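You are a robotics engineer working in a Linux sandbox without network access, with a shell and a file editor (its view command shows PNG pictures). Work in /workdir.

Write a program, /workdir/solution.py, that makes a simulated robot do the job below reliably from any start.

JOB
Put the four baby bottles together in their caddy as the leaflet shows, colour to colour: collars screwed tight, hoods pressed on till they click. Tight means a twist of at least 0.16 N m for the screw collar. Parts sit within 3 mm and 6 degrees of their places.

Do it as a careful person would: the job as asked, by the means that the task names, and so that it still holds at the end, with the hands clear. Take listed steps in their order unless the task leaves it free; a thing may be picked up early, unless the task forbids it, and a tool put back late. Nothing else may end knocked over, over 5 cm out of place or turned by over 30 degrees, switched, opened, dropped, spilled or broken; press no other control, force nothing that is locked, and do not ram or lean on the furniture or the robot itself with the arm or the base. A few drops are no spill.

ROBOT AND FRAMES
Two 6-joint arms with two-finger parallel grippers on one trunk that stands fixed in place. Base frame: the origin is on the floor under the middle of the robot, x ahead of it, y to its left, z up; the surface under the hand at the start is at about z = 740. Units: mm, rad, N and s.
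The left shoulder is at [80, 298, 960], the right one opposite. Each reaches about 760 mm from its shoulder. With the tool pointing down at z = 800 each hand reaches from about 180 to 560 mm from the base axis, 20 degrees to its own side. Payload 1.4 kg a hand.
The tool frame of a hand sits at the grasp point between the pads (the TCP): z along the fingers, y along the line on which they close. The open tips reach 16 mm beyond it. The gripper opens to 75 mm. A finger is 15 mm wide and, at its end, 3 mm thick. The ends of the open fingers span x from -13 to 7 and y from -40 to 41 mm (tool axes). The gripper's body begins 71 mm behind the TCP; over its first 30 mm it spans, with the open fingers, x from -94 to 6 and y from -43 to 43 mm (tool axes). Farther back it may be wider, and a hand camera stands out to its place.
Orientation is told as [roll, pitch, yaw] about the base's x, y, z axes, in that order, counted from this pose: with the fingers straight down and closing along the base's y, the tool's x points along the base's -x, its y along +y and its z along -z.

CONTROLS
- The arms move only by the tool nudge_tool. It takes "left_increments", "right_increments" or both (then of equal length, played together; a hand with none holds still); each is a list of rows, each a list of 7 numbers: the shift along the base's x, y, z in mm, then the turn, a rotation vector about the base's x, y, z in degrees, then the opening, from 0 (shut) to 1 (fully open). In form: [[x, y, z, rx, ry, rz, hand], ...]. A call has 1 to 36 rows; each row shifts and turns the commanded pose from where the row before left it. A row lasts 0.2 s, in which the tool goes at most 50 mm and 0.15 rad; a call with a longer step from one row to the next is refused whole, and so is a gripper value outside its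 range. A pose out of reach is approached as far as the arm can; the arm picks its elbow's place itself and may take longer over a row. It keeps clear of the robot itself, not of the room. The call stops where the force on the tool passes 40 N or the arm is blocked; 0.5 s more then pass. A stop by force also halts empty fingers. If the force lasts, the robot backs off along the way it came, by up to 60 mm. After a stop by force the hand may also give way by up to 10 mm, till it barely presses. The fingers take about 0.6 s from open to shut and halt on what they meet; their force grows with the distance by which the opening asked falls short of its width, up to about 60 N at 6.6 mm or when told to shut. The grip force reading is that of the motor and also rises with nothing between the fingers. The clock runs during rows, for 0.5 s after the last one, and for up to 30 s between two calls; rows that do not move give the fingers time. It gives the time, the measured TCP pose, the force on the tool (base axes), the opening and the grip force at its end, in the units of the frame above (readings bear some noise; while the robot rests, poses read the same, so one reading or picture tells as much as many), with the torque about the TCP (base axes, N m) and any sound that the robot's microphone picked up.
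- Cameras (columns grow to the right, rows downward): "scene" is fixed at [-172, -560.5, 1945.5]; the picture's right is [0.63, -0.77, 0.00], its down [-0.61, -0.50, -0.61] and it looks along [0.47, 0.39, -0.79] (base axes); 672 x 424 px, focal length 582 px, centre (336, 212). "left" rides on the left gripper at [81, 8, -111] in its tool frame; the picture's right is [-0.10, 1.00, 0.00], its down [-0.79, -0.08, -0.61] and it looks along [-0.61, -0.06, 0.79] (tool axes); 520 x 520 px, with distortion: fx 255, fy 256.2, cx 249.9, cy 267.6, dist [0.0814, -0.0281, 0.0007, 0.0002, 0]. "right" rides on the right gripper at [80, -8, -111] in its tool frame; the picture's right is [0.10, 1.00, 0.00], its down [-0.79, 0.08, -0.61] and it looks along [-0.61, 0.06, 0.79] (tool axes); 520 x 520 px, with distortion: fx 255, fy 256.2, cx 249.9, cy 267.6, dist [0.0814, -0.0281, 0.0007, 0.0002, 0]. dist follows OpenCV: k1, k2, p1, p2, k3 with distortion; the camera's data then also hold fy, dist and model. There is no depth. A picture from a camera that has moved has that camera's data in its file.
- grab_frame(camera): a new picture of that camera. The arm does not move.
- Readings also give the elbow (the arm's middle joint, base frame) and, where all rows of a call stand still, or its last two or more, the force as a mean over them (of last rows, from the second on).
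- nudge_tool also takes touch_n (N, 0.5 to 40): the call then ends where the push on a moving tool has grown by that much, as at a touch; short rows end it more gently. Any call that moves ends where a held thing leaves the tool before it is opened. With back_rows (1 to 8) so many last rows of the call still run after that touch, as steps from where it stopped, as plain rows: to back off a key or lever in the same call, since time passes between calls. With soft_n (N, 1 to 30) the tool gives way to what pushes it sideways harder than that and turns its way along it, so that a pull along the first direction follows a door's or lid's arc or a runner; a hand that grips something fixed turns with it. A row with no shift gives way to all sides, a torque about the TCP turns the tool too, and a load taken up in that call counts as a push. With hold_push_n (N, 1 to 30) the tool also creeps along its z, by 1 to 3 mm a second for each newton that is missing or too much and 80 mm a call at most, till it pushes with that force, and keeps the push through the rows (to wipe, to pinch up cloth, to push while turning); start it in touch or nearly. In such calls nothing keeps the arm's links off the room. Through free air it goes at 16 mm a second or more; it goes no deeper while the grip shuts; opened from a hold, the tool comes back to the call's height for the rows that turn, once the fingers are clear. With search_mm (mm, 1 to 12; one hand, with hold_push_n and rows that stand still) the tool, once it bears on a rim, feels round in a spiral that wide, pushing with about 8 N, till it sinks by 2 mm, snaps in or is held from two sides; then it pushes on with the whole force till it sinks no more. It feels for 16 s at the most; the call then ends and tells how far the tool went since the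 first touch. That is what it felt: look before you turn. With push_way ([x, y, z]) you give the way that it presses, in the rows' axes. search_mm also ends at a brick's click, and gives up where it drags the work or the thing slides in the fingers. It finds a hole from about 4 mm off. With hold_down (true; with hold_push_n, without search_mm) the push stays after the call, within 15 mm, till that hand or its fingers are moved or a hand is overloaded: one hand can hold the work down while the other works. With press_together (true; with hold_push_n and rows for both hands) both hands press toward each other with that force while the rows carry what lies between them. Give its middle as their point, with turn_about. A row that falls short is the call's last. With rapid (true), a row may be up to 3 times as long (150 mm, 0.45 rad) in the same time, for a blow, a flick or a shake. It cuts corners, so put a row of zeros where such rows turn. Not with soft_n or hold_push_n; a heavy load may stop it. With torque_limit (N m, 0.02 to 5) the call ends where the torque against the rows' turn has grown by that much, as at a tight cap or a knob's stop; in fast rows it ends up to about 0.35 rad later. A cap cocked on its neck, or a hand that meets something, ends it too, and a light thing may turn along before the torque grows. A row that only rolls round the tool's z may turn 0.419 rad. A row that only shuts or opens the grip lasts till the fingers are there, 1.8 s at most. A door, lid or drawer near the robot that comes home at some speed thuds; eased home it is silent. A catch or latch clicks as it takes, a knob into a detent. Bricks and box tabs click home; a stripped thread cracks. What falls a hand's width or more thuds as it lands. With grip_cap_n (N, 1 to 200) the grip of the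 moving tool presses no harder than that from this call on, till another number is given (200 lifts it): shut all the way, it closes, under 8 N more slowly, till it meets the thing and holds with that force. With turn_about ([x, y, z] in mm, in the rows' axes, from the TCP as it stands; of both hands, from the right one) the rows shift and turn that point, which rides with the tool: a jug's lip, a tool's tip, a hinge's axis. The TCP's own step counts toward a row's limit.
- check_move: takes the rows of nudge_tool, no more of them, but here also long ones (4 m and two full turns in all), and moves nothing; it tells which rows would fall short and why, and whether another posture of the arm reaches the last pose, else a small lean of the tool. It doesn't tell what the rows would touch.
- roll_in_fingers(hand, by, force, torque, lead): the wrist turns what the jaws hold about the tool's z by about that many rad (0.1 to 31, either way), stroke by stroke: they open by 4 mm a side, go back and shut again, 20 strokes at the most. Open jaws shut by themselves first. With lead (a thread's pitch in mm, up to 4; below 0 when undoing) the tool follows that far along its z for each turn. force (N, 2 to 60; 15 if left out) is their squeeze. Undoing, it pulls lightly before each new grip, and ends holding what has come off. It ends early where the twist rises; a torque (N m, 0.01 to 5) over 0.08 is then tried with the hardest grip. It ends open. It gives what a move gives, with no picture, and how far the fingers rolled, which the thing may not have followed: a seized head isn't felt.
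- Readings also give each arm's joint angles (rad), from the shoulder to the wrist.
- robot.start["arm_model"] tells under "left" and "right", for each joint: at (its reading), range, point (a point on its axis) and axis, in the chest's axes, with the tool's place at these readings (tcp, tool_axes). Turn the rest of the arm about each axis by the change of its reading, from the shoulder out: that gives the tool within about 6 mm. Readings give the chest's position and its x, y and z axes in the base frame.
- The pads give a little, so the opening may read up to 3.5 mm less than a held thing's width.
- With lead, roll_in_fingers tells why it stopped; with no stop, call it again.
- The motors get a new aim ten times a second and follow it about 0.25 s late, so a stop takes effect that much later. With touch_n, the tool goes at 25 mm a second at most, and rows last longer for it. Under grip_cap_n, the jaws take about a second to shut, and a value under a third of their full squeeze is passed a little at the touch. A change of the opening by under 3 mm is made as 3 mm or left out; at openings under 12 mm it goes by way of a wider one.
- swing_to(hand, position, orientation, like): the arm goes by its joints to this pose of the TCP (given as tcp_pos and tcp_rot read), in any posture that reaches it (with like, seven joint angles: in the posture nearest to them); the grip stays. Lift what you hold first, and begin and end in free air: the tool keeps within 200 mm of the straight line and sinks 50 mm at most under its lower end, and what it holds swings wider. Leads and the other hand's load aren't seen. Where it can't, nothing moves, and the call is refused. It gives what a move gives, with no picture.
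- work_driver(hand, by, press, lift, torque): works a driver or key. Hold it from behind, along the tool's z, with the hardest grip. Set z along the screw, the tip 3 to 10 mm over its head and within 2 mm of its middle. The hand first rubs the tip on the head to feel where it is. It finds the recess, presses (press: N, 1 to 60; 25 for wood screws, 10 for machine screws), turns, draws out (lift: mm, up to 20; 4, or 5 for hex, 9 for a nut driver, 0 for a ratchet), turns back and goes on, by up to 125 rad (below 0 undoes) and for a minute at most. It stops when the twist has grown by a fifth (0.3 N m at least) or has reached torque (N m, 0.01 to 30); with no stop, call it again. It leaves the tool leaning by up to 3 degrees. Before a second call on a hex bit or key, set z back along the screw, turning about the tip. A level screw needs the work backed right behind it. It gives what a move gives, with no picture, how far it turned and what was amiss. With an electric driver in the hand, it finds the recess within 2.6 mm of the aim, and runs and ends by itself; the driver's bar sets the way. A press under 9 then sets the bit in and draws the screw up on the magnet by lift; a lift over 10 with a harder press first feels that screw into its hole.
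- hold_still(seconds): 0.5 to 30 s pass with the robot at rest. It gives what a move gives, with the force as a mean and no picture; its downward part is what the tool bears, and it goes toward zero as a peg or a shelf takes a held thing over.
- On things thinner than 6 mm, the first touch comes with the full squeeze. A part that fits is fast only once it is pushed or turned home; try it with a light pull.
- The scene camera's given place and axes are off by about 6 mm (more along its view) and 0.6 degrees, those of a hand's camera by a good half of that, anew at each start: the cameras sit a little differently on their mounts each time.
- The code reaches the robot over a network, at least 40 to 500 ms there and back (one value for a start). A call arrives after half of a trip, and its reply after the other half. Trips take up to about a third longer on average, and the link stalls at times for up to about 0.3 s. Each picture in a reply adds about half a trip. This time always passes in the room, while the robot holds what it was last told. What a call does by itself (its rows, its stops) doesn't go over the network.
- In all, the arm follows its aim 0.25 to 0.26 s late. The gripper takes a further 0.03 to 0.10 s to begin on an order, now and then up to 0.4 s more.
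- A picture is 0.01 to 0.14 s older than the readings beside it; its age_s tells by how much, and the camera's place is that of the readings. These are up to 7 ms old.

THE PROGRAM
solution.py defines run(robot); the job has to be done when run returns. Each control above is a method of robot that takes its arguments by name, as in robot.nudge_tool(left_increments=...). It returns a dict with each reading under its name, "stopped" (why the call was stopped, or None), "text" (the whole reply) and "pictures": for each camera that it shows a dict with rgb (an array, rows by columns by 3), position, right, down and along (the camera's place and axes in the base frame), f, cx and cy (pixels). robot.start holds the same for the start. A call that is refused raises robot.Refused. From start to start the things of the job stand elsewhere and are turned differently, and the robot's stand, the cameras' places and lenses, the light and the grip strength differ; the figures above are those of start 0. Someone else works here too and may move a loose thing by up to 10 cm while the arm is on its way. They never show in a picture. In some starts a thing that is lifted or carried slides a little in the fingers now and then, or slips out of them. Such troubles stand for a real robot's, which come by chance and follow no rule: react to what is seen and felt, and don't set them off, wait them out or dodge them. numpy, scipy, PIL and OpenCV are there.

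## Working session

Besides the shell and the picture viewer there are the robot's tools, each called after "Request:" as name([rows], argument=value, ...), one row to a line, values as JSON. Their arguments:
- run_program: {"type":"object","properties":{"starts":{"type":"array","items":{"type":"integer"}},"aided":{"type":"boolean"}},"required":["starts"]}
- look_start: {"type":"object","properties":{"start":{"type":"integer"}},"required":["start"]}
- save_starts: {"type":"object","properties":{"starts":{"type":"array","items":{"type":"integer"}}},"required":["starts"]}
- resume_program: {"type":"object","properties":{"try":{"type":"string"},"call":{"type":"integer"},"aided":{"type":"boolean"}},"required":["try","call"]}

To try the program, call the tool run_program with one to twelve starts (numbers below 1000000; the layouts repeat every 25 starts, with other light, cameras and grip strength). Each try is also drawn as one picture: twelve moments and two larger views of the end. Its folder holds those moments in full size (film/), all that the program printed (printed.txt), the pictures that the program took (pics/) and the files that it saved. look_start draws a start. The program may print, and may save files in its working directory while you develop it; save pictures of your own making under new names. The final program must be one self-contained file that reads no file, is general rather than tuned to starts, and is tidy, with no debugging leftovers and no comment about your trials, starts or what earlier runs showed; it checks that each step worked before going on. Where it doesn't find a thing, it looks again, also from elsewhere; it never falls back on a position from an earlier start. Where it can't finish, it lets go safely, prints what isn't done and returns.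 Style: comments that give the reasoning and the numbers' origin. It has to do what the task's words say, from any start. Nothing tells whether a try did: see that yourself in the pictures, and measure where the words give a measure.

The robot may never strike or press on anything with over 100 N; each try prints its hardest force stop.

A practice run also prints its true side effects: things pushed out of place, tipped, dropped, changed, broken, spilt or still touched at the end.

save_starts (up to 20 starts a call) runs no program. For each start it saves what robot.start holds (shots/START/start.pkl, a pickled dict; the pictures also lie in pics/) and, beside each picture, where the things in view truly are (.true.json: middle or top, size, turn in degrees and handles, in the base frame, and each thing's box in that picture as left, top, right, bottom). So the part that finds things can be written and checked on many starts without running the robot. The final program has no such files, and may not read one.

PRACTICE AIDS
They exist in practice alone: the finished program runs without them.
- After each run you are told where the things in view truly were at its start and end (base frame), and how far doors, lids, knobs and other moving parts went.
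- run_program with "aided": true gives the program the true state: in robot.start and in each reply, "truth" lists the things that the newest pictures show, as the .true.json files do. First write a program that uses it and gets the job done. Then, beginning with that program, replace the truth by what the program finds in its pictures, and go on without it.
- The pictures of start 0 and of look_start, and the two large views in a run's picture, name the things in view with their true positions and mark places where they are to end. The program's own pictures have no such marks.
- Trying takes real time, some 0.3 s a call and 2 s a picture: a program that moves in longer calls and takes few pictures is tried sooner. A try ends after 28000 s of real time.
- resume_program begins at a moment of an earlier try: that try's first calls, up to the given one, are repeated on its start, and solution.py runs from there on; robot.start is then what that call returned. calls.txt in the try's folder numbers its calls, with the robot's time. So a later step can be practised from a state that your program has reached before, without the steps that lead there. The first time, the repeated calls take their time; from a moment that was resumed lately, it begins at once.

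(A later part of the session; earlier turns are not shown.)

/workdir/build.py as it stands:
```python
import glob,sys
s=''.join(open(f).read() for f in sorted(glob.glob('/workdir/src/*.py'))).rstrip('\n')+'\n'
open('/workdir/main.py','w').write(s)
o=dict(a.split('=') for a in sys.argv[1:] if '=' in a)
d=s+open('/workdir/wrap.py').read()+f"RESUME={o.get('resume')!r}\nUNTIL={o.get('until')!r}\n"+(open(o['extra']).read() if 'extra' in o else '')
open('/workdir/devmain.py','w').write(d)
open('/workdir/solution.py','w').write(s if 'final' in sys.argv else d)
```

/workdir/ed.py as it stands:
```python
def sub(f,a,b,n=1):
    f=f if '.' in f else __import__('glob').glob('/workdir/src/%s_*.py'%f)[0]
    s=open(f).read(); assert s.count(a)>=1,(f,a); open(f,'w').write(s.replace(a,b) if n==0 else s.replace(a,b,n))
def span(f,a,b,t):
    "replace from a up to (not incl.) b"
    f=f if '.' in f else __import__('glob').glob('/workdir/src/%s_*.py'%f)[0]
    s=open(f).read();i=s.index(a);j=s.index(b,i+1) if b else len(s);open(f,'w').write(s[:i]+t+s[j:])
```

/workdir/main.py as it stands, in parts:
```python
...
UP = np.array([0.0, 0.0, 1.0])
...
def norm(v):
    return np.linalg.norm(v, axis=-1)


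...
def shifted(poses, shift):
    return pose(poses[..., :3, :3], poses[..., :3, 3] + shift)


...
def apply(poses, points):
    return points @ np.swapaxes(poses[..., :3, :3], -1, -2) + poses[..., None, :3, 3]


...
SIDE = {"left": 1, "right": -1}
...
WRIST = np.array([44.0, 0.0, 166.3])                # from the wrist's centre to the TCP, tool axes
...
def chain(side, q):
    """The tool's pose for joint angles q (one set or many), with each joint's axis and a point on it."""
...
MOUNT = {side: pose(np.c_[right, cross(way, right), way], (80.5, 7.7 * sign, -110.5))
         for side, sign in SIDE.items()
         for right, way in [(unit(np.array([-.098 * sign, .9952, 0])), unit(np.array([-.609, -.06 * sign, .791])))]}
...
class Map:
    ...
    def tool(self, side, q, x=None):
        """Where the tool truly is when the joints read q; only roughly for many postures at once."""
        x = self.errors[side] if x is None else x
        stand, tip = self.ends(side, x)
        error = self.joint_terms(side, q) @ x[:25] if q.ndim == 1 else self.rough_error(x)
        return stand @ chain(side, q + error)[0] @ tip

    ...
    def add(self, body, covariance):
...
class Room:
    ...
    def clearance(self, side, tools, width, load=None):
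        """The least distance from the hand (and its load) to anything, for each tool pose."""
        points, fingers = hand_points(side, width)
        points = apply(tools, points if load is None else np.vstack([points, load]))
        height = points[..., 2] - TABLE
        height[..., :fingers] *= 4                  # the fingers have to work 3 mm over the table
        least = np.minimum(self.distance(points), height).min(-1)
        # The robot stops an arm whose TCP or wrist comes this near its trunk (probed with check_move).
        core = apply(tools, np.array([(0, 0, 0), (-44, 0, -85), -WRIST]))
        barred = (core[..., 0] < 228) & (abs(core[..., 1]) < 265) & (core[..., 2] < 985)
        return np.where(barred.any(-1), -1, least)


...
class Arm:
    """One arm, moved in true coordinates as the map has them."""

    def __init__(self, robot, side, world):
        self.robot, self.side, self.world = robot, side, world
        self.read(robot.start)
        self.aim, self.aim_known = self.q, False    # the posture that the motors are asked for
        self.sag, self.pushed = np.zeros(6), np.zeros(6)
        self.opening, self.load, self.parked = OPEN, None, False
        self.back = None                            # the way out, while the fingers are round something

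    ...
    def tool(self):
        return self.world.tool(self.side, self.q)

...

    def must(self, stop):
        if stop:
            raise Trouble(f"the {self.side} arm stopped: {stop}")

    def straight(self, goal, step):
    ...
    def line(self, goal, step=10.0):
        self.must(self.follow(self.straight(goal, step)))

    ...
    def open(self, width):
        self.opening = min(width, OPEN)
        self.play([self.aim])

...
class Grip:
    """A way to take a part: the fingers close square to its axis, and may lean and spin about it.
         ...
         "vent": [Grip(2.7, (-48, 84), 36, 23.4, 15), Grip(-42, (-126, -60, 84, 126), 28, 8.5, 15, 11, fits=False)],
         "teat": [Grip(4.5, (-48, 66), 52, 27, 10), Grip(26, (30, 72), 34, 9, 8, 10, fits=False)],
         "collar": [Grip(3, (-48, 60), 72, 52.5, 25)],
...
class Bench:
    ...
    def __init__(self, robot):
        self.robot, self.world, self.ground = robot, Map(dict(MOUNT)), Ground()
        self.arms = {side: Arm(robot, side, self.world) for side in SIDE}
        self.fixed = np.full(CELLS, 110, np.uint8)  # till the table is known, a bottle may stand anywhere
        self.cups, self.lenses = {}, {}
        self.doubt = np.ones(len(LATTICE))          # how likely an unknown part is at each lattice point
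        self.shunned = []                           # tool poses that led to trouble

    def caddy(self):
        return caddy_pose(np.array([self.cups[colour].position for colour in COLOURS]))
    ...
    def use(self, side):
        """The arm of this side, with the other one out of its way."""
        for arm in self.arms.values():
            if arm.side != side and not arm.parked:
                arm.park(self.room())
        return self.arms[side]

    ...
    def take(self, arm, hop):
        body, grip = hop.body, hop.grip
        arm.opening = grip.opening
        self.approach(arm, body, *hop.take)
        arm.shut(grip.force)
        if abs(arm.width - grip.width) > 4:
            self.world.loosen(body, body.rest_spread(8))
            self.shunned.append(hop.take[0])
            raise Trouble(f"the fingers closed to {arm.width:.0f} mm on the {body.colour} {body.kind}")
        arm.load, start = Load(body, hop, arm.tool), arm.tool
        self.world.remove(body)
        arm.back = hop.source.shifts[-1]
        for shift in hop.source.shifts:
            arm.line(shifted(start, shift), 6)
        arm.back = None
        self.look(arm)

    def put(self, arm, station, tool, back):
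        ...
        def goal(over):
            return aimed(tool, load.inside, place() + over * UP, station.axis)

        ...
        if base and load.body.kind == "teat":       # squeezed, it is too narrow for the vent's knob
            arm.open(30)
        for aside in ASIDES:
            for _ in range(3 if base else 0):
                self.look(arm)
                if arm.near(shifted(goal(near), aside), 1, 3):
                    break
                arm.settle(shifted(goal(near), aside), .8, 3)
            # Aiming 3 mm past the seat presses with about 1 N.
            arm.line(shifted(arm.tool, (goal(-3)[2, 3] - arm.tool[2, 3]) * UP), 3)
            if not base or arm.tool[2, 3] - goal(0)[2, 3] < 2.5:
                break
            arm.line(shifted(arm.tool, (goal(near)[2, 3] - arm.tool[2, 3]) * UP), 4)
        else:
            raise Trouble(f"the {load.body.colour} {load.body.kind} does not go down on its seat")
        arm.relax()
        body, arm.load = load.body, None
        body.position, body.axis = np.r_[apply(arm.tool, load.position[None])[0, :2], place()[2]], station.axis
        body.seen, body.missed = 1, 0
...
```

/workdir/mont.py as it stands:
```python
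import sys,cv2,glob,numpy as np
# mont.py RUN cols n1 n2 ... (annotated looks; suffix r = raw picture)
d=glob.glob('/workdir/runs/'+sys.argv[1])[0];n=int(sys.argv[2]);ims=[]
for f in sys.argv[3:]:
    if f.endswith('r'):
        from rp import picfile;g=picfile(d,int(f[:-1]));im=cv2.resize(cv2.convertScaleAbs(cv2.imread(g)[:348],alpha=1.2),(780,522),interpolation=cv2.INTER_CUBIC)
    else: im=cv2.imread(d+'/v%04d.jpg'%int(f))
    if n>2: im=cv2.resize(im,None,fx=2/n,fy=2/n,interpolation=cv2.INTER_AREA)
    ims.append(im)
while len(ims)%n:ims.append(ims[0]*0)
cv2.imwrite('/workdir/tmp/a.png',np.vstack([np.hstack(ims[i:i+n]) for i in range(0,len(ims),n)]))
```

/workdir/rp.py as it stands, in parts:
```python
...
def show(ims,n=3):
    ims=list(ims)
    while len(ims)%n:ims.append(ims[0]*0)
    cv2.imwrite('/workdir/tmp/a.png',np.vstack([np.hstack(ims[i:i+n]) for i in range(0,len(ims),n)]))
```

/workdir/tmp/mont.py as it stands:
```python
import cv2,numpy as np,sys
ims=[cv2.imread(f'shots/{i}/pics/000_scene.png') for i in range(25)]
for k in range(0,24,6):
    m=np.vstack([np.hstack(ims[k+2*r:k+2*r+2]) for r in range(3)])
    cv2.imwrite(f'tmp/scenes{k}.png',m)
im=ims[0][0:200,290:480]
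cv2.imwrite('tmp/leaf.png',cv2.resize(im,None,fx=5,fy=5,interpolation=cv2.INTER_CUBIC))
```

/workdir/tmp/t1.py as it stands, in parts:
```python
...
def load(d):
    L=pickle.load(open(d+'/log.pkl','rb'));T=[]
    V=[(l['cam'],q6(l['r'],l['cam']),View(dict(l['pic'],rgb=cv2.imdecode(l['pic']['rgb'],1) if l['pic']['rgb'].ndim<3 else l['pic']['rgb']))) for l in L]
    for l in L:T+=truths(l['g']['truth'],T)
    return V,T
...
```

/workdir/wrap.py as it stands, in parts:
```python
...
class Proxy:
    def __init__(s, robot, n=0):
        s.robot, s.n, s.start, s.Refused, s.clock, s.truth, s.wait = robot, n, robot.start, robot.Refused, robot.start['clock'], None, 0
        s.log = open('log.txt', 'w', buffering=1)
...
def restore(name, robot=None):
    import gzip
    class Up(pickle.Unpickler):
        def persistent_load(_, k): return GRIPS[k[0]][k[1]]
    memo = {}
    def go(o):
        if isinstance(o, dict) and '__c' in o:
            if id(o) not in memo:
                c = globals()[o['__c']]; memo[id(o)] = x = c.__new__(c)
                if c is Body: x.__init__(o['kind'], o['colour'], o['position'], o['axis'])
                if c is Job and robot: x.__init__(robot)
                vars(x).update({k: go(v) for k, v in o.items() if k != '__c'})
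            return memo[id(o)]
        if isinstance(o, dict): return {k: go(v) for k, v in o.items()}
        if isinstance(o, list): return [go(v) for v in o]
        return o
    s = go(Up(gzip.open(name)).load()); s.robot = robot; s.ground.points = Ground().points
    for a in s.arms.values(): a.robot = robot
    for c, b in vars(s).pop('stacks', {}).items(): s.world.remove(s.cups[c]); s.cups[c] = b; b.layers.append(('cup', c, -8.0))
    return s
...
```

Request:
run_program(starts=[12,3], aided=true)

```text
start 12: the program ran to its end; ended at 255 s after 653 calls; force stops 0; side effects: none; picture: runs/036_start12/film.png
truly, at the start (base frame, mm): bottle caddy middle [482.0, -90.0, 756.0], turned -90.0 degrees; baby bottle middle [360.0, -39.0, 790.0], turned -79.0 degrees; vent tube middle [544.0, -555.0, 753.0], turned -76.0 degrees; teat middle [272.0, -315.0, 760.0], turned -85.0 degrees; baby bottle middle [355.0, 74.0, 790.0], turned -128.0 degrees; vent tube middle [456.0, -559.0, 753.0], turned -66.0 degrees; teat middle [541.0, -379.0, 760.0], turned 64.0 degrees; baby bottle middle [674.0, 293.0, 790.0], turned 121.0 degrees; vent tube middle [341.0, -315.0, 753.0], turned 74.0 degrees; teat middle [398.0, -237.0, 760.0], turned 39.0 degrees; baby bottle middle [402.0, 231.0, 790.0], turned 36.0 degrees; vent tube middle [267.0, -540.0, 753.0], turned -174.0 degrees; teat middle [593.0, -269.0, 760.0], turned 96.0 degrees; screw collar middle [253.0, -389.0, 749.0], turned -17.0 degrees; bottle hood middle [292.0, 360.0, 764.0], turned -180.0 degrees; screw collar middle [261.0, -33.0, 749.0], turned 122.0 degrees
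truly, at the end (base frame, mm): bottle caddy middle [482.0, -90.0, 756.0], turned -90.0 degrees; baby bottle middle [360.0, -39.0, 790.0], turned -79.0 degrees; vent tube middle [544.0, -555.0, 753.0], turned -76.0 degrees; teat middle [272.0, -315.0, 760.0], turned -85.0 degrees; baby bottle middle [355.0, 74.0, 790.0], turned -128.0 degrees; vent tube middle [456.0, -559.0, 753.0], turned -66.0 degrees; teat middle [541.0, -379.0, 760.0], turned 64.0 degrees; baby bottle middle [674.0, 293.0, 790.0], turned 121.0 degrees; vent tube middle [341.0, -315.0, 753.0], turned 74.0 degrees; teat middle [398.0, -237.0, 760.0], turned 39.0 degrees; baby bottle middle [402.0, 231.0, 790.0], turned 36.0 degrees; vent tube middle [267.0, -540.0, 753.0], turned -174.0 degrees; teat middle [593.0, -269.0, 760.0], turned 96.0 degrees; screw collar middle [253.0, -389.0, 749.0], turned -17.0 degrees; bottle hood middle [292.0, 360.0, 764.0], turned -180.0 degrees; screw collar middle [261.0, -33.0, 749.0], turned 122.0 degrees
Not done on the teal bottle: bottle, vent, teat, collar, hood.
Not done on the pink bottle: bottle, vent, teat, collar, hood.
Not done on the yellow bottle: bottle, vent, teat, collar, hood.
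Not done on the purple bottle: bottle, vent, teat, collar, hood.
END calls 3 clock 6 real 110 wait 2

start 3: the program ran to its end; ended at 170 s after 653 calls; force stops 0; side effects: none; picture: runs/036_start3/film.png
truly, at the start (base frame, mm): bottle caddy middle [544.0, -9.0, 756.0], turned -86.0 degrees; baby bottle middle [568.0, 275.0, 790.0], turned -111.0 degrees; vent tube middle [620.0, -391.0, 753.0], turned -12.0 degrees; teat middle [325.0, 63.0, 760.0], turned -92.0 degrees; baby bottle middle [394.0, 461.0, 790.0], turned 76.0 degrees; vent tube middle [450.0, -454.0, 753.0], turned 26.0 degrees; teat middle [431.0, -231.0, 760.0], turned -131.0 degrees; baby bottle middle [514.0, 396.0, 790.0], turned -178.0 degrees; vent tube middle [530.0, -312.0, 753.0], turned 89.0 degrees; teat middle [546.0, -234.0, 760.0], turned 47.0 degrees; baby bottle middle [424.0, 24.0, 790.0], turned 8.0 degrees; vent tube middle [637.0, -298.0, 753.0], turned 145.0 degrees; teat middle [537.0, -481.0, 760.0], turned -34.0 degrees; screw collar middle [299.0, -372.0, 749.0], turned -171.0 degrees; bottle hood middle [328.0, 358.0, 764.0], turned 51.0 degrees; screw collar middle [333.0, -189.0, 749.0], turned 95.0 degrees
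truly, at the end (base frame, mm): bottle caddy middle [544.0, -9.0, 756.0], turned -86.0 degrees; baby bottle middle [568.0, 275.0, 790.0], turned -111.0 degrees; vent tube middle [620.0, -391.0, 753.0], turned -12.0 degrees; teat middle [325.0, 63.0, 760.0], turned -92.0 degrees; baby bottle middle [394.0, 461.0, 790.0], turned 76.0 degrees; vent tube middle [450.0, -454.0, 753.0], turned 26.0 degrees; teat middle [431.0, -231.0, 760.0], turned -131.0 degrees; baby bottle middle [514.0, 396.0, 790.0], turned -178.0 degrees; vent tube middle [530.0, -312.0, 753.0], turned 89.0 degrees; teat middle [546.0, -234.0, 760.0], turned 47.0 degrees; baby bottle middle [424.0, 24.0, 790.0], turned 8.0 degrees; vent tube middle [637.0, -298.0, 753.0], turned 145.0 degrees; screw collar middle [299.0, -372.0, 749.0], turned -171.0 degrees; bottle hood middle [328.0, 358.0, 764.0], turned 51.0 degrees; screw collar middle [333.0, -189.0, 749.0], turned 95.0 degrees; bottle hood middle [434.0, 267.0, 764.0], turned 149.0 degrees
Not done on the teal bottle: bottle, vent, teat, collar, hood.
Not done on the pink bottle: bottle, vent, teat, collar, hood.
Not done on the yellow bottle: bottle, vent, teat, collar, hood.
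Not done on the purple bottle: bottle, vent, teat, collar, hood.
END calls 3 clock 4 real 85 wait 1
```

```bash
cd /workdir; cat > tmp/u7.py <<'E'
from rp import *
import re,collections
O=[o for f in glob.glob('/workdir/runs/036_*/out.pkl') for o in pickle.load(open(f,'rb'))]
print(collections.Counter(re.sub(r'[-\d.]+','#',t) for _,t in O).most_common(8))
E
./py tmp/u7.py
```

```text
[('every row is in reach', 831), ('right hand would fall short: row # (row #: the arm would meet the other arm; short by # mm and # rad; no clear posture reaches the last pose from here; it does with the tool turned by [#, #, #] rad about the base axes)', 234), ('right hand would fall short: row # (row #: the arm would meet the other arm; short by # mm and # rad; no clear posture reaches the last pose from here)', 91), ("right hand would fall short: row # (row #: the arm would meet the robot's body; short by # mm and # rad; no clear posture reaches the last pose from here; it does with the tool turned by [#, #, #] rad about the base axes)", 86), ("right hand would fall short: row # (row #: the arm would meet the robot's body; short by # mm and # rad; no clear posture reaches the last pose from here)", 34), ('right hand would fall short: row # (row #: the arm would meet the other arm; short by # mm and # rad; another posture of the arm reaches the last pose)', 24)]
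```

```bash
cd /workdir; cat > tmp/u7.py <<'E'
from rp import *
import re,collections
O=[o for f in glob.glob('/workdir/runs/036_*/out.pkl') for o in pickle.load(open(f,'rb'))]
O=[o for o in O if 'other arm' not in o[1]]
Q=np.array([o[0] for o in O]);bad=np.array(['body' in o[1] for o in O]);sh=np.array([float(re.findall(r'short by ([\d.]+)',o[1])[0]) if b else 0 for o,b in zip(O,bad)])
T,ax,pts=chain('right',Q)
core=apply(T,np.array([(0,0,0),(-44,0,-85),-WRIST]))
old=((core[...,0]<228)&(abs(core[...,1])<265)&(core[...,2]<985)).any(1)
print(len(O),bad.sum(),'old: missed',(bad&~old).sum(),'false',(old&~bad).sum())
np.set_printoptions(precision=0,suppress=True,linewidth=200)
for i in np.flatnonzero(bad&~old)[:45]:print(sh[i],'tcp',T[i,:3,3],'wr',core[i,2],'j4',pts[i,3],'cam',apply(T[i],MOUNT['right'][None,:3,3])[0],'q',100*Q[i])
import matplotlib;matplotlib.use('Agg');import matplotlib.pyplot as plt
f,A=plt.subplots(1,3,figsize=(15,6))
for a,p in zip(A,(T[:,:3,3],core[:,2],pts[:,3])):
    a.scatter(p[:,1],p[:,0],c=np.where(bad,'r','g'),s=8);a.grid()
plt.tight_layout();plt.savefig('tmp/a.png')
E
./py tmp/u7.py
```

```text
951 120 old: missed 55 false 80
46.0 tcp [ 244. -250.  774.] wr [ 236. -167.  925.] j4 [ 243. -162.  998.] cam [ 137. -188.  834.] q [ 65.  29. 253.  43. 221.  92.]
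13.0 tcp [ 219. -367.  785.] wr [ 223. -435.  943.] j4 [ 226. -438. 1017.] cam [ 174. -314.  903.] q [-69.  18. 257.  44. 139.  50.]
10.0 tcp [ 243. -300.  799.] wr [ 229. -351.  963.] j4 [ 231. -351. 1037.] cam [ 267. -229.  914.] q [-29.  -4. 269.  52. 152. 166.]
56.0 tcp [ 237. -351.  764.] wr [ 244. -463.  895.] j4 [ 262. -479.  965.] cam [ 134. -411.  833.] q [-72.  53. 237.  57.  92. -69.]
35.0 tcp [ 230. -388.  916.] wr [  90. -435. 1005.] j4 [  88. -426. 1078.] cam [  98. -379.  880.] q [-135.  -44.  275.   71.   32.  -94.]
8.0 tcp [ 268. -106.  757.] wr [ 238. -120.  926.] j4 [ 231. -127.  999.] cam [ 345. -166.  853.] q [  79.   33.  247.   21.  139. -178.]
49.0 tcp [ 211. -381.  751.] wr [ 207. -420.  918.] j4 [ 213. -425.  992.] cam [ 263. -311.  857.] q [-68.  24. 267.  33. 164. 149.]
6.0 tcp [ 228. -313.  766.] wr [ 218. -345.  935.] j4 [ 206. -341. 1008.] cam [ 170. -238.  865.] q [-28.   0. 283.  13. 157.  86.]
15.0 tcp [ 205. -266.  780.] wr [ 220. -315.  944.] j4 [ 214. -314. 1018.] cam [ 134. -224.  889.] q [ -9.  -5. 281.  29. 146.  72.]
8.0 tcp [ 246. -384.  771.] wr [ 226. -335.  935.] j4 [ 215. -332. 1008.] cam [ 260. -260.  826.] q [-20.   3. 281.  15. 209. 163.]
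33.0 tcp [ 242. -168.  780.] wr [ 269. -291.  898.] j4 [ 255. -292.  970.] cam [ 153. -256.  835.] q [  4.  35. 269. -10.  75.   5.]
8.0 tcp [ 221. -348.  747.] wr [ 226. -362.  919.] j4 [ 236. -365.  992.] cam [ 230. -461.  825.] q [ -36.   22.  271.   36.  126. -193.]
56.0 tcp [ 268. -366.  746.] wr [ 245. -320.  910.] j4 [ 215. -317.  978.] cam [ 154. -370.  821.] q [-11.  22. 285. -35. 174. -36.]
10.0 tcp [ 216. -346.  797.] wr [ 232. -388.  963.] j4 [ 232. -388. 1037.] cam [ 178. -275.  909.] q [-47.   1. 263.  50. 156.  71.]
18.0 tcp [ 213. -335.  751.] wr [ 251. -349.  919.] j4 [ 250. -349.  993.] cam [ 129. -356.  857.] q [-25.  23. 268.  22. 147. -29.]
34.0 tcp [ 200. -302.  775.] wr [ 213. -284.  945.] j4 [ 212. -284. 1019.] cam [ 186. -396.  873.] q [  11.   -5.  281.   37.  143. -118.]
22.0 tcp [ 264. -373.  786.] wr [ 261. -315.  948.] j4 [ 240. -314. 1019.] cam [ 171. -294.  848.] q [ -8.   5. 271.   9. 203.  42.]
12.0 tcp [ 280. -383.  780.] wr [ 284. -299.  930.] j4 [ 265. -299. 1001.] cam [ 176. -335.  854.] q [  0.  21. 263.   3. 210.  -1.]
88.0 tcp [ 222. -387.  765.] wr [ 208. -313.  920.] j4 [ 179. -310.  988.] cam [ 125. -303.  811.] q [ -9.   4. 298. -28. 212.  36.]
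33.0 tcp [ 218. -384.  798.] wr [ 207. -461.  952.] j4 [ 222. -478. 1022.] cam [ 288. -358.  913.] q [-83.  23. 246.  76. 147. 156.]
24.0 tcp [ 222. -353.  795.] wr [ 192. -364.  964.] j4 [ 185. -360. 1038.] cam [ 178. -460.  869.] q [ -45.  -22.  283.   43.  118. -166.]
33.0 tcp [ 235. -365.  773.] wr [ 216. -388.  943.] j4 [ 216. -388. 1017.] cam [ 280. -287.  877.] q [-51.   5. 272.  37. 166. 169.]
67.0 tcp [ 242. -349.  770.] wr [ 207. -310.  934.] j4 [ 173. -308.  999.] cam [ 124. -306.  825.] q [ -7.  -9. 299. -24. 184.  17.]
19.0 tcp [ 255. -331.  760.] wr [ 269. -354.  930.] j4 [ 263. -352. 1004.] cam [ 173. -400.  845.] q [-25.  22. 261.  23. 129. -72.]
12.0 tcp [ 240. -345.  756.] wr [ 234. -473.  870.] j4 [ 260. -499.  934.] cam [ 279. -346.  887.] q [-78.  67. 231.  68. 121. 114.]
15.0 tcp [ 210. -395.  769.] wr [ 242. -389.  938.] j4 [ 255. -395. 1010.] cam [ 206. -496.  861.] q [ -45.   21.  257.   56.  143. -175.]
9.0 tcp [ 238. -317.  968.] wr [ 185. -198. 1081.] j4 [ 189. -195. 1154.] cam [ 118. -251.  974.] q [ 68. -39. 240. 121. 262.  97.]
18.0 tcp [247.  29. 745.] wr [280. -10. 910.] j4 [274. -18. 983.] cam [165.  39. 855.] q [ 92.  66. 197.  37. 153. 133.]
9.0 tcp [ 271. -149.  775.] wr [ 232. -177.  940.] j4 [ 220. -186. 1012.] cam [ 342. -217.  870.] q [  62.   14.  265.   16.  133. -195.]
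20.0 tcp [ 251. -216.  751.] wr [ 258. -270.  915.] j4 [ 244. -272.  987.] cam [ 160. -197.  853.] q [ 15.  23. 272.  -2. 142.  75.]
4.0 tcp [ 226. -326.  804.] wr [ 232. -345.  975.] j4 [ 237. -346. 1049.] cam [ 254. -233.  900.] q [-26.  -7. 265.  64. 173. 162.]
20.0 tcp [ 206. -296.  747.] wr [ 226. -360.  905.] j4 [ 225. -360.  979.] cam [ 126. -281.  857.] q [-35.  26. 277.  11. 132.  28.]
15.0 tcp [255. -91. 753.] wr [251. -61. 922.] j4 [244. -69. 996.] cam [ 173. -145.  848.] q [ 90.  47. 225.  28. 176.  21.]
80.0 tcp [ 200. -395.  745.] wr [ 212. -365.  914.] j4 [ 195. -357.  986.] cam [ 121. -316.  825.] q [-40.  14. 288. -13. 183.  26.]
32.0 tcp [ 213. -385.  787.] wr [ 200. -347.  954.] j4 [ 193. -345. 1028.] cam [ 197. -470.  894.] q [ -32.  -16.  284.   36.  151. -176.]
58.0 tcp [ 230. -352.  769.] wr [ 180. -439.  909.] j4 [ 176. -434.  983.] cam [ 113. -341.  840.] q [-86.  24. 276.   7.  93. -14.]
35.0 tcp [ 210. -332.  781.] wr [ 193. -321.  952.] j4 [ 178. -319. 1025.] cam [ 171. -226.  857.] q [-16. -25. 292.  26. 186. 116.]
11.0 tcp [ 304. -255.  788.] wr [ 266. -251.  956.] j4 [ 233. -259. 1022.] cam [ 181. -258.  848.] q [ 23.   3. 271.  -6. 171.  23.]
18.0 tcp [279.  71. 770.] wr [244. -77. 851.] j4 [ 205. -123.  893.] cam [173.  40. 852.] q [  88.   80.  251. -112.  142.  185.]
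34.0 tcp [ 214. -364.  784.] wr [ 184. -369.  953.] j4 [ 174. -363. 1026.] cam [ 153. -462.  858.] q [ -51.  -20.  288.   31.  120. -154.]
29.0 tcp [ 210. -307.  774.] wr [ 225. -271.  941.] j4 [ 236. -269. 1014.] cam [ 259. -385.  875.] q [  18.    7.  272.   51.  151. -170.]
9.0 tcp [ 247. -245.  776.] wr [ 235. -215.  945.] j4 [ 235. -215. 1019.] cam [ 291. -321.  880.] q [  45.   10.  265.   40.  150. -155.]
38.0 tcp [ 267. -190.  764.] wr [ 236. -198.  933.] j4 [ 209. -214. 1000.] cam [ 152. -227.  829.] q [ 52.  12. 276. -17. 169.  25.]
55.0 tcp [ 219. -345.  765.] wr [  97. -418.  862.] j4 [  97. -419.  936.] cam [ 161. -299.  880.] q [-127.   54.  296.  -34.   80.   76.]
35.0 tcp [ 237. -190.  770.] wr [ 226. -278.  917.] j4 [ 197. -282.  985.] cam [ 126. -219.  846.] q [ 13.  12. 291. -29. 116.  51.]Traceback (most recent call last):
  File "/workdir/tmp/u7.py", line 12, in <module>
    import matplotlib;matplotlib.use('Agg');import matplotlib.pyplot as plt
    ^^^^^^^^^^^^^^^^^
ModuleNotFoundError: No module named 'matplotlib'
```

```bash
cd /workdir; cat > tmp/u7.py <<'E'
from rp import *
import re,collections
O=[o for f in glob.glob('/workdir/runs/036_*/out.pkl') for o in pickle.load(open(f,'rb'))]
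O=[o for o in O if 'other arm' not in o[1]]
Q=np.array([o[0] for o in O]);bad=np.array(['body' in o[1] for o in O])
T,ax,pts=chain('right',Q)
Pn=dict(tcp=(0,0,0),body=(-44,0,-85),motor=(-90,0,-85),cam=(80,-8,-110),camb=(95,-8,-125),wr=-WRIST)
PP={k:apply(T,np.array([v],float))[:,0] for k,v in Pn.items()};PP['j4']=pts[:,3];PP['fore']=(pts[:,3]+pts[:,2])/2
F={'q3':-100*Q[:,2]}
for k,p in PP.items():
    F[k+' sh']=norm(p[:,:2]-(60,-300))
    F[k+' sh3']=norm(p-(60,-300,960))
    for Y in (0,100,150,200,250,300,350):
      for X in (0,60,120):
        for Z in (900,960,1100,2000):
          F[f'{k} box{X},{Y},{Z}']=norm(np.maximum(np.c_[p[:,0]-X,abs(p[:,1])-Y,p[:,2]-Z],0))
left=np.ones(len(Q),bool)
for it in range(6):
    best=None
    for k,f in F.items():
        o=np.argsort(f[left]);b=bad[left][o];sc=np.cumsum(np.where(b,1,-1.5));i=sc.argmax()
        if best is None or sc[i]>best[0]:best=sc[i],k,f[left][o][i],b[:i+1].sum(),(~b[:i+1]).sum()
    print(best);left&=F[best[1]]>best[2]
    print(' left bad',(bad&left).sum())
E
./py tmp/u7.py
```

```text
(np.float64(62.0), 'wr box120,350,900', np.float64(113.71765358661551), np.int64(83), np.int64(14))
 left bad 37
(np.float64(2.0), 'tcp sh', np.float64(144.36788456853586), np.int64(2), np.int64(0))
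 left bad 35
(np.float64(2.0), 'camb box120,200,900', np.float64(3.3048249265697365), np.int64(2), np.int64(0))
 left bad 33
(np.float64(2.0), 'fore box60,0,960', np.float64(216.87192249700814), np.int64(2), np.int64(0))
 left bad 31
(np.float64(1.0), 'tcp box0,150,900', np.float64(200.4843248816544), np.int64(1), np.int64(0))
 left bad 30
(np.float64(1.0), 'cam sh3', np.float64(77.3641974818181), np.int64(1), np.int64(0))
 left bad 29
```

```bash
cd /workdir; cat >> tmp/u7.py <<'E'
from scipy.optimize import differential_evolution as de
sh=np.array([float(re.findall(r'short by ([\d.]+)',o[1])[0]) if b else 0 for o,b in zip(O,bad)])
names=['tcp','body','motor','cam','wr','j4']
A=np.stack([PP[k] for k in names],1)
def d(x):
    box=norm(np.maximum(np.stack([A[...,0]-x[0],abs(A[...,1])-x[1],A[...,2]-x[2]],-1),0))
    return (box-x[3:9]).min(1)
def loss(x):
    m=d(x);return (np.where(bad,2.5/(1+np.exp(np.clip(-m/3,-50,50))),1/(1+np.exp(np.clip(m/3,-50,50))))).sum()
for seed in range(3):
    r=de(loss,[(50,220),(100,450),(750,1100)]+[(-10,130)]*6,seed=seed,maxiter=250,tol=1e-4);m=d(r.x)
    print(r.x.round(),'missed',(bad&(m>0)).sum(),'false',(~bad&(m<0)).sum(),'missed m',m[bad&(m>0)].round())
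E
./py tmp/u7.py | tail -4
```

```text
 left bad 29
[165. 406. 848.  12.  75.  46.  18.  40.  42.] missed 4 false 7 missed m [ 14.  16.   1. 108.]
[165. 406. 848.  12.  75.  46.  18.  40.  31.] missed 4 false 7 missed m [ 14.  16.   1. 108.]
[165. 406. 848.  17.  75.  46.  18.  40.  -3.] missed 4 false 7 missed m [ 14.  16.   1. 108.]
```

```bash
cd /workdir; python3 - <<'E'
from ed import *
span('4','        # The robot stops an arm whose','        return np.where(barred','''        # The robot keeps five balls round the hand out of a box round its stand (fitted to check_move's
        # answers).  It goes by its readings, so 10 mm are added.
        core = apply(tools, np.array([(0, 0, 0), (-44, 0, -85), (-90, 0, -85), (80, 0, -110), -WRIST]))
        barred = norm(np.maximum(abs(core) - (165, 406, 848), 0)) < np.add((15, 75, 46, 18, 40), 10)
''')
sub('7','arm.line(shifted(arm.tool, (goal(-3)[2, 3] - arm.tool[2, 3]) * UP), 3)','arm.line(shifted(arm.tool, (goal(-.5)[2, 3] - arm.tool[2, 3]) * UP), 3)')
sub('7','# Aiming 3 mm past the seat presses with about 1 N.','# No farther than the seat: pressed on it, a leaning hand gives way sideways.')
sub('7','goal(0)[2, 3] < 2.5','goal(0)[2, 3] < 3')
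sub('7','if abs(arm.width - grip.width) > 4:\n            self.world.loosen','if abs(arm.width - grip.width) > 4.5:\n            self.world.loosen')
sub('6','Grip(4.5, (-48, 66), 52, 27, 10)','Grip(4.5, (-48, 66), 52, 28.5, 10)')
sub('5','''    def must(self, stop):
        if stop:
''','''    def must(self, stop):
        if stop:
            self.shunned.append(self.tool)
''')
sub('5','def __init__(self, robot, side, world):\n        self.robot, self.side, self.world = robot, side, world','def __init__(self, robot, side, world, shunned):\n        self.robot, self.side, self.world, self.shunned = robot, side, world, shunned')
sub('7','''        self.arms = {side: Arm(robot, side, self.world) for side in SIDE}
''','''        self.shunned = []                           # tool poses that led to trouble
        self.arms = {side: Arm(robot, side, self.world, self.shunned) for side in SIDE}
''')
sub('7','''lattice point
        self.shunned = []                           # tool poses that led to trouble
''','''lattice point
''')
sub('wrap.py',"    for a in s.arms.values(): a.robot = robot\n","    for a in s.arms.values(): a.robot = robot; a.shunned = s.shunned\n")
E
ls runs/035_start12/*.pk | tr '\n' ' '; python3 build.py resume=035_start12:490
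```

```text
runs/035_start12/ck0334.pk runs/035_start12/ck0384.pk runs/035_start12/ck0411.pk runs/035_start12/ck0448.pk runs/035_start12/ck0479.pk runs/035_start12/ck0490.pk runs/035_start12/ck0496.pk runs/035_start12/ck0503.pk runs/035_start12/ck0510.pk 
```

Request:
resume_program(try="035_start12", call=490, aided=true)

```text
start 12: the program ran to its end; ended at 1301 s after 189 calls; force stops 0; side effects: none; picture: runs/037_start12/film.png
truly, at the start (base frame, mm): bottle caddy middle [482.0, -90.0, 756.0], turned -90.0 degrees; baby bottle middle [360.0, -39.0, 790.0], turned -79.0 degrees; vent tube middle [544.0, -555.0, 753.0], turned -76.0 degrees; teat middle [272.0, -315.0, 760.0], turned -85.0 degrees; baby bottle middle [355.0, 74.0, 790.0], turned -128.0 degrees; vent tube middle [456.0, -559.0, 753.0], turned -66.0 degrees; teat middle [541.0, -379.0, 760.0], turned 64.0 degrees; baby bottle middle [674.0, 293.0, 790.0], turned 121.0 degrees; vent tube middle [341.0, -315.0, 753.0], turned 74.0 degrees; teat middle [398.0, -237.0, 760.0], turned 39.0 degrees; baby bottle middle [402.0, 231.0, 790.0], turned 36.0 degrees; vent tube middle [267.0, -540.0, 753.0], turned -174.0 degrees; teat middle [593.0, -269.0, 760.0], turned 96.0 degrees; screw collar middle [253.0, -389.0, 749.0], turned -17.0 degrees; bottle hood middle [292.0, 360.0, 764.0], turned -180.0 degrees; screw collar middle [261.0, -33.0, 749.0], turned 122.0 degrees
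truly, at the end (base frame, mm): bottle caddy middle [482.0, -90.0, 756.0], turned -90.0 degrees; baby bottle middle [482.0, 34.0, 798.0], turned -78.0 degrees; vent tube middle [484.0, -213.0, 816.0], turned 176.0 degrees; teat middle [484.0, -214.0, 870.0], turned -60.0 degrees; baby bottle middle [477.0, -34.0, 805.0], turned -34.0 degrees; vent tube middle [474.0, -26.0, 820.0], turned 166.0 degrees; teat middle [526.0, -100.0, 756.0], turned 155.0 degrees; baby bottle middle [483.0, -130.0, 798.0], turned 62.0 degrees; teat middle [482.0, 34.0, 870.0], turned 63.0 degrees; baby bottle middle [483.0, -213.0, 798.0], turned -8.0 degrees; vent tube middle [484.0, -129.0, 816.0], turned 67.0 degrees; teat middle [466.0, -3.0, 869.0], turned -151.0 degrees; screw collar middle [253.0, -389.0, 749.0], turned -17.0 degrees; bottle hood middle [292.0, 360.0, 764.0], turned -180.0 degrees; screw collar middle [470.0, -14.0, 848.0], turned 73.0 degrees; bottle hood middle [453.0, 353.0, 764.0], turned -81.0 degrees
Trying again: the pink collar is not rightly in the fingers.
Trying again: the pink collar is not where it was.
Trying again: a collar is missing.
Trying again: a collar is missing.
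Giving up: too many tries went wrong.
Not done on the teal bottle: collar, hood.
Not done on the pink bottle: collar, hood.
Not done on the yellow bottle: collar, hood.
Not done on the purple bottle: collar, hood.
END calls 679 clock 1300 real 246 wait 223
```

```bash
cd /workdir; ./lg 037_start12 490 585
```

```text
 490 873 == fit bottle real 0 wait 0
 490 873 == fit vent real 0 wait 0
 490 873 == fit teat real 0 wait 0
 490 873 == fit collar real 0 wait 0
 490 873 take grip 3 lean 18.0 cost 0.1 0.1 seat [490.7 -47.1 842.9]
 490 873 approach right pink collar [268.4 -32.7 740.] t1 s16 q [92. 45. 222. 15. 156. 2.]
 492 877 look r n3 | +pink collar [268.4 -32.7 739.9] t1 s17 T [-7.4 -0.3 0.1] tilt 0
 494 881 look r n3 | +pink collar [268.4 -32.7 739.9] t0 s18 T [-7.4 -0.3 0.1] tilt 0
 496 885 look r n3 | +pink collar [268.4 -32.7 740.] t0 s19 T [-7.4 -0.3 0.] tilt 0
 498 890 shut 53.5 21.7
 499 892 line [0.7 0.5 -74.2] w 53.5
 500 892 look r n3 load ok in [4.6 0. 19.8] a-17.5 w53.5 at [268.2 -33. 761.] T [-7.2 0. -1.] tilt 0 | Xpink collar [268.4 -32.7 740.] t0 s19 T [-7.4 -0.3 20.] tilt 0
 500 892 put q [53. 81. 113. 91. 142. -49.]
 502 898 look r n5 load ok in [4.8 0.1 19.7] a-17.7 w53.5 at [492.4 -47.6 902.5] T [-7.4 -0.4 0.5] tilt 0 | +pink bottle [489.7 -48.4 747.9] t0 s50 T [-7.7 -0.6 0.1] tilt 0
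 505 904 look r n3 load ok in [4.9 0. 19.7] a-17.9 w53.5 at [490. -47.6 852.7] T [-7.1 -0.5 0.3] tilt 1 | +pink bottle [489.8 -48.2 747.9] t0 s51 T [-7.8 -0.8 0.1] tilt 0
 506 907 line [0.6 0.3 2.3] w 53.5
 510 912 look r n5 | +pink bottle [489.9 -47.9 747.9] t0 s52 T [-7.9 -0.1 0.1] tilt 0 | +pink collar [489.3 -48.9 843.8] t1 s2 T [-7.3 0.9 -0.8] tilt 0
 510 912 == fit collar real 22 wait 20
 510 912 seated True [-0.7 -1. 95.9] pink collar [489.3 -48.9 843.8] t1 s2
 510 912 stroke right lean 30.0 deg 156 N 12
 510 912 approach right pink collar [489.3 -48.9 843.8] t1 s2 q [43. 89. 100. 118. 105. -142.]
 512 916 look r n6 | +pink collar [489.6 -47.9 842.4] t1 s3 T [-7.6 -0.1 0.6] tilt 0
 514 920 look r n5 | +pink collar [489.6 -48. 842.5] t1 s4 T [-7.6 -0. 0.5] tilt 0
 516 924 look r n4 | +pink collar [489.7 -48.1 842.7] t1 s5 T [-7.7 0.1 0.3] tilt 0
 520 934 shut 53.5 50.1
 521 935 press 12.0 4 F [2.0, 0.2, 11.1] M [0.04, 0.02, 0.02] tcp [490.5 -53.5 860.9] w 53.5
 523 945 press 12 39 F [-6.0, -4.5, 10.1] M [-0.04, -0.05, 0.13] tcp [485.2 -45.8 858.4] w 53.5
 524 946 press 8.0 3 F [-2.8, -2.0, -0.1] M [0.02, -0.03, 0.06] tcp [486.8 -46. 861.] w 53.5
 526 949 twist None {} lift 0.0 pink collar [489.7 -48.1 842.7] t1 s5 T [-7.7 0.1 0.3] tilt 0
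 529 958 look r n6 | +pink collar [490.3 -49.3 841.7] t1 s6 T [-8.3 0.3 0.3] tilt 0
 532 967 settle 3 off [0.4 -1.2 0.6]
 533 969 shut 52.1 49.7
 534 970 press 12.0 4 F [3.4, 0.5, 11.2] M [0.07, 0.03, 0.04] tcp [491. -54.5 861.] w 52.1
 536 980 press 12 39 F [-6.8, -5.7, 9.6] M [0.11, -0.09, -0.04] tcp [484.8 -43.3 858.6] w 52.1
 537 982 press 8.0 3 F [-3.6, -3.4, -0.3] M [0.09, 0.07, 0.06] tcp [485.8 -43. 861.9] w 52.1
 539 984 twist None {} lift 0.0 pink collar [490.3 -49.3 841.7] t1 s6 T [-8.3 0.3 0.3] tilt 0
 542 994 look r n6 | +pink collar [491.2 -50.1 840.1] t0 s7 T [-8.2 0.1 -0.1] tilt 0
 545 1002 settle 3 off [0.7 -0.4 -0.3]
 546 1004 shut 52.1 50.1
 547 1006 press 12.0 4 F [1.9, 0.6, 11.5] M [0.1, 0.0, 0.0] tcp [492.3 -55.7 858.3] w 52.1
 549 1015 press 12 39 F [-2.1, -2.3, 10.9] M [-0.04, 0.02, 0.04] tcp [485. -43.6 856.4] w 52.1
 550 1017 press 8.0 3 F [-1.6, -0.9, -1.3] M [0.05, 0.05, -0.02] tcp [486.3 -44.7 858.4] w 52.1
 552 1019 twist None {} lift 0.0 pink collar [491.2 -50.1 840.1] t0 s7 T [-8.2 0.1 -0.1] tilt 0
 555 1029 look r n3 | +pink collar [491.3 -49.5 838.8] t0 s8 T [-8.3 0.5 -0.8] tilt 0
 560 1042 settle 5 off [-0.5 0.3 -0.4]
 561 1044 shut 53.1 49.5
 562 1046 press 12.0 4 F [4.8, 1.5, 12.8] M [-0.02, 0.1, 0.06] tcp [490.5 -54.5 856.7] w 53.1
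 564 1055 press 12 39 F [3.8, 2.2, 12.3] M [0.16, -0.05, 0.14] tcp [486.6 -43.3 856.] w 53.1
 565 1057 press 8.0 3 F [-0.9, -1.9, -0.4] M [0.1, 0.01, 0.04] tcp [488.7 -43.7 858.5] w 53.1
 567 1059 twist None {} lift 0.0 pink collar [491.3 -49.5 838.8] t0 s8 T [-8.3 0.5 -0.8] tilt 0
 570 1069 look r n5 | +pink collar [491.3 -49. 837.9] t0 s9 T [-8.3 1. 0.1] tilt 0
 572 1074 shut 53.5 50.4
 573 1076 press 12.0 4 F [2.9, 0.3, 11.7] M [0.08, 0.03, 0.03] tcp [492.9 -54.6 856.1] w 53.8
 575 1086 press 12 39 F [-3.6, -3.2, 9.6] M [-0.03, -0.05, 0.11] tcp [485.1 -43.7 856.5] w 53.5
 576 1087 press 8.0 3 F [-0.3, -1.6, 1.0] M [0.01, -0.03, 0.06] tcp [485.6 -43.1 858.] w 53.5
 578 1089 twist None {} lift 0.0 pink collar [491.3 -49. 837.9] t0 s9 T [-8.3 1. 0.1] tilt 0
 580 1092 look r n4 | +pink collar [491.1 -49.3 837.9] t0 s10 T [-8.1 -0.7 0.1] tilt 0
 580 1092 stroke right lean 24.0 deg 148 N 24
 580 1092 approach right pink collar [491.1 -49.3 837.9] t0 s10 q [47. 88. 98. 117. 116. -131.]
 582 1100 look r n5 | +pink collar [491.3 -49.8 837.4] t0 s11 T [-8.3 -0.2 0.6] tilt 0
 584 1104 look r n4 | +pink collar [491.2 -49.9 837.3] t0 s12 T [-8.2 -0.1 0.7] tilt 0
```

```bash
cd /workdir; ./lg 037_start12 585 640; ls runs/037_start12/v06[0-3]*.jpg | xargs -n1 basename | tr '\n' ' '
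```

```text
 586 1107 look r n5 | +pink collar [491.2 -49.9 837.4] t0 s13 T [-8.2 -0.1 0.6] tilt 0
 588 1112 shut 45.5 50.0
 589 1114 press 24.0 4 F [-0.5, -0.9, 21.3] M [0.17, -0.26, -0.05] tcp [490.3 -57. 863.] w 45.5
 590 1117 !! stopped in row 5 (right hand): the torque grew by the amount asked; the commanded pose is now the measured one []
 590 1117 press 24 37 F [-0.1, 0.0, -0.2] M [0.09, -0.04, -0.03] tcp [490.6 -53.7 868.5] w 45.5
 591 1118 twist stopped in row 5 (right hand): the torque grew by the amount asked; the commanded pose is now the measured one {'torque_limit': 0.18} lift 0.0 pink collar [491.2 -49.9 837.4] t0 s13 T [-8.2 -0.1 0.6] tilt 0
 593 1120 look r n5 | +pink collar [489.7 -50. 837.9] t0 s14 T [-7.7 1. -0.9] tilt 0
 593 1120 approach right pink collar [489.7 -50. 837.9] t0 s14 q [47. 87. 99. 117. 116. -131.]
 596 1124 look r n6 | +pink collar [489.7 -49.5 837.4] t0 s15 T [-7.7 0.5 -0.4] tilt 0
 598 1128 look r n5 | +pink collar [489.8 -49.4 837.3] t0 s16 T [-7.8 0.4 -0.3] tilt 0
 600 1132 look r n4 | +pink collar [489.9 -49.4 837.4] t0 s17 T [-7.9 0.4 -0.4] tilt 0
 602 1137 shut 0.0 34.4
 606 1145 shut 0.0 37.0
 610 1154 settle 3 off [-1. -0.1 -0.2]
 611 1155 shut 0.0 38.8
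 615 1164 settle 3 off [-1. -0.6 -0.6]
 616 1166 shut 0.0 39.0
 617 1167 TROUBLE the pink collar is not rightly in the fingers
 618 1170 == fit collar real 177 wait 171
 618 1170 seated True [1. -1.1 89.5] pink collar [489.9 -49.4 837.4] t0 s17
 618 1170 stroke right lean 24.0 deg 148 N 24
 618 1170 approach right pink collar [489.9 -49.4 837.4] t0 s17 q [48. 88. 99. 117. 116. -131.]
 620 1171 look r n4 | -pink collar [489.9 -49.4 837.5] t0 s17 T [-23.7 36.6 2.5] tilt 26
 622 1175 look r n2 | -pink collar [489.9 -49.4 837.5] t0 s17 T [-23.7 36.6 2.5] tilt 26
 622 1175 TROUBLE the pink collar is not where it was
 623 1178 == fit collar real 181 wait 174
 623 1178 search
 625 1181 look r n3
 627 1186 look r n2
 629 1190 look r n4
 631 1196 look r n4
 633 1200 look r n5
 635 1205 look r n5
 637 1210 look r n4
 639 1214 look r n3
v0600.jpg v0620.jpg v0622.jpg v0625.jpg v0627.jpg v0629.jpg v0631.jpg v0633.jpg v0635.jpg v0637.jpg v0639.jpg 
```

```bash
cd /workdir; ./py mont.py 037_start12 2 586 600 620 625; sed -n '/^ *60[0-9] /p' runs/037_start12/calls.txt | cut -c1-250
```

```text
600 1132.3 s grab_frame
601 1135.2 s nudge_tool
602 1136.7 s nudge_tool
603 1138.1 s nudge_tool
604 1140.6 s nudge_tool
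605 1143.1 s nudge_tool
606 1144.6 s nudge_tool
607 1146.0 s nudge_tool
608 1148.5 s nudge_tool
609 1151.0 s nudge_tool
```

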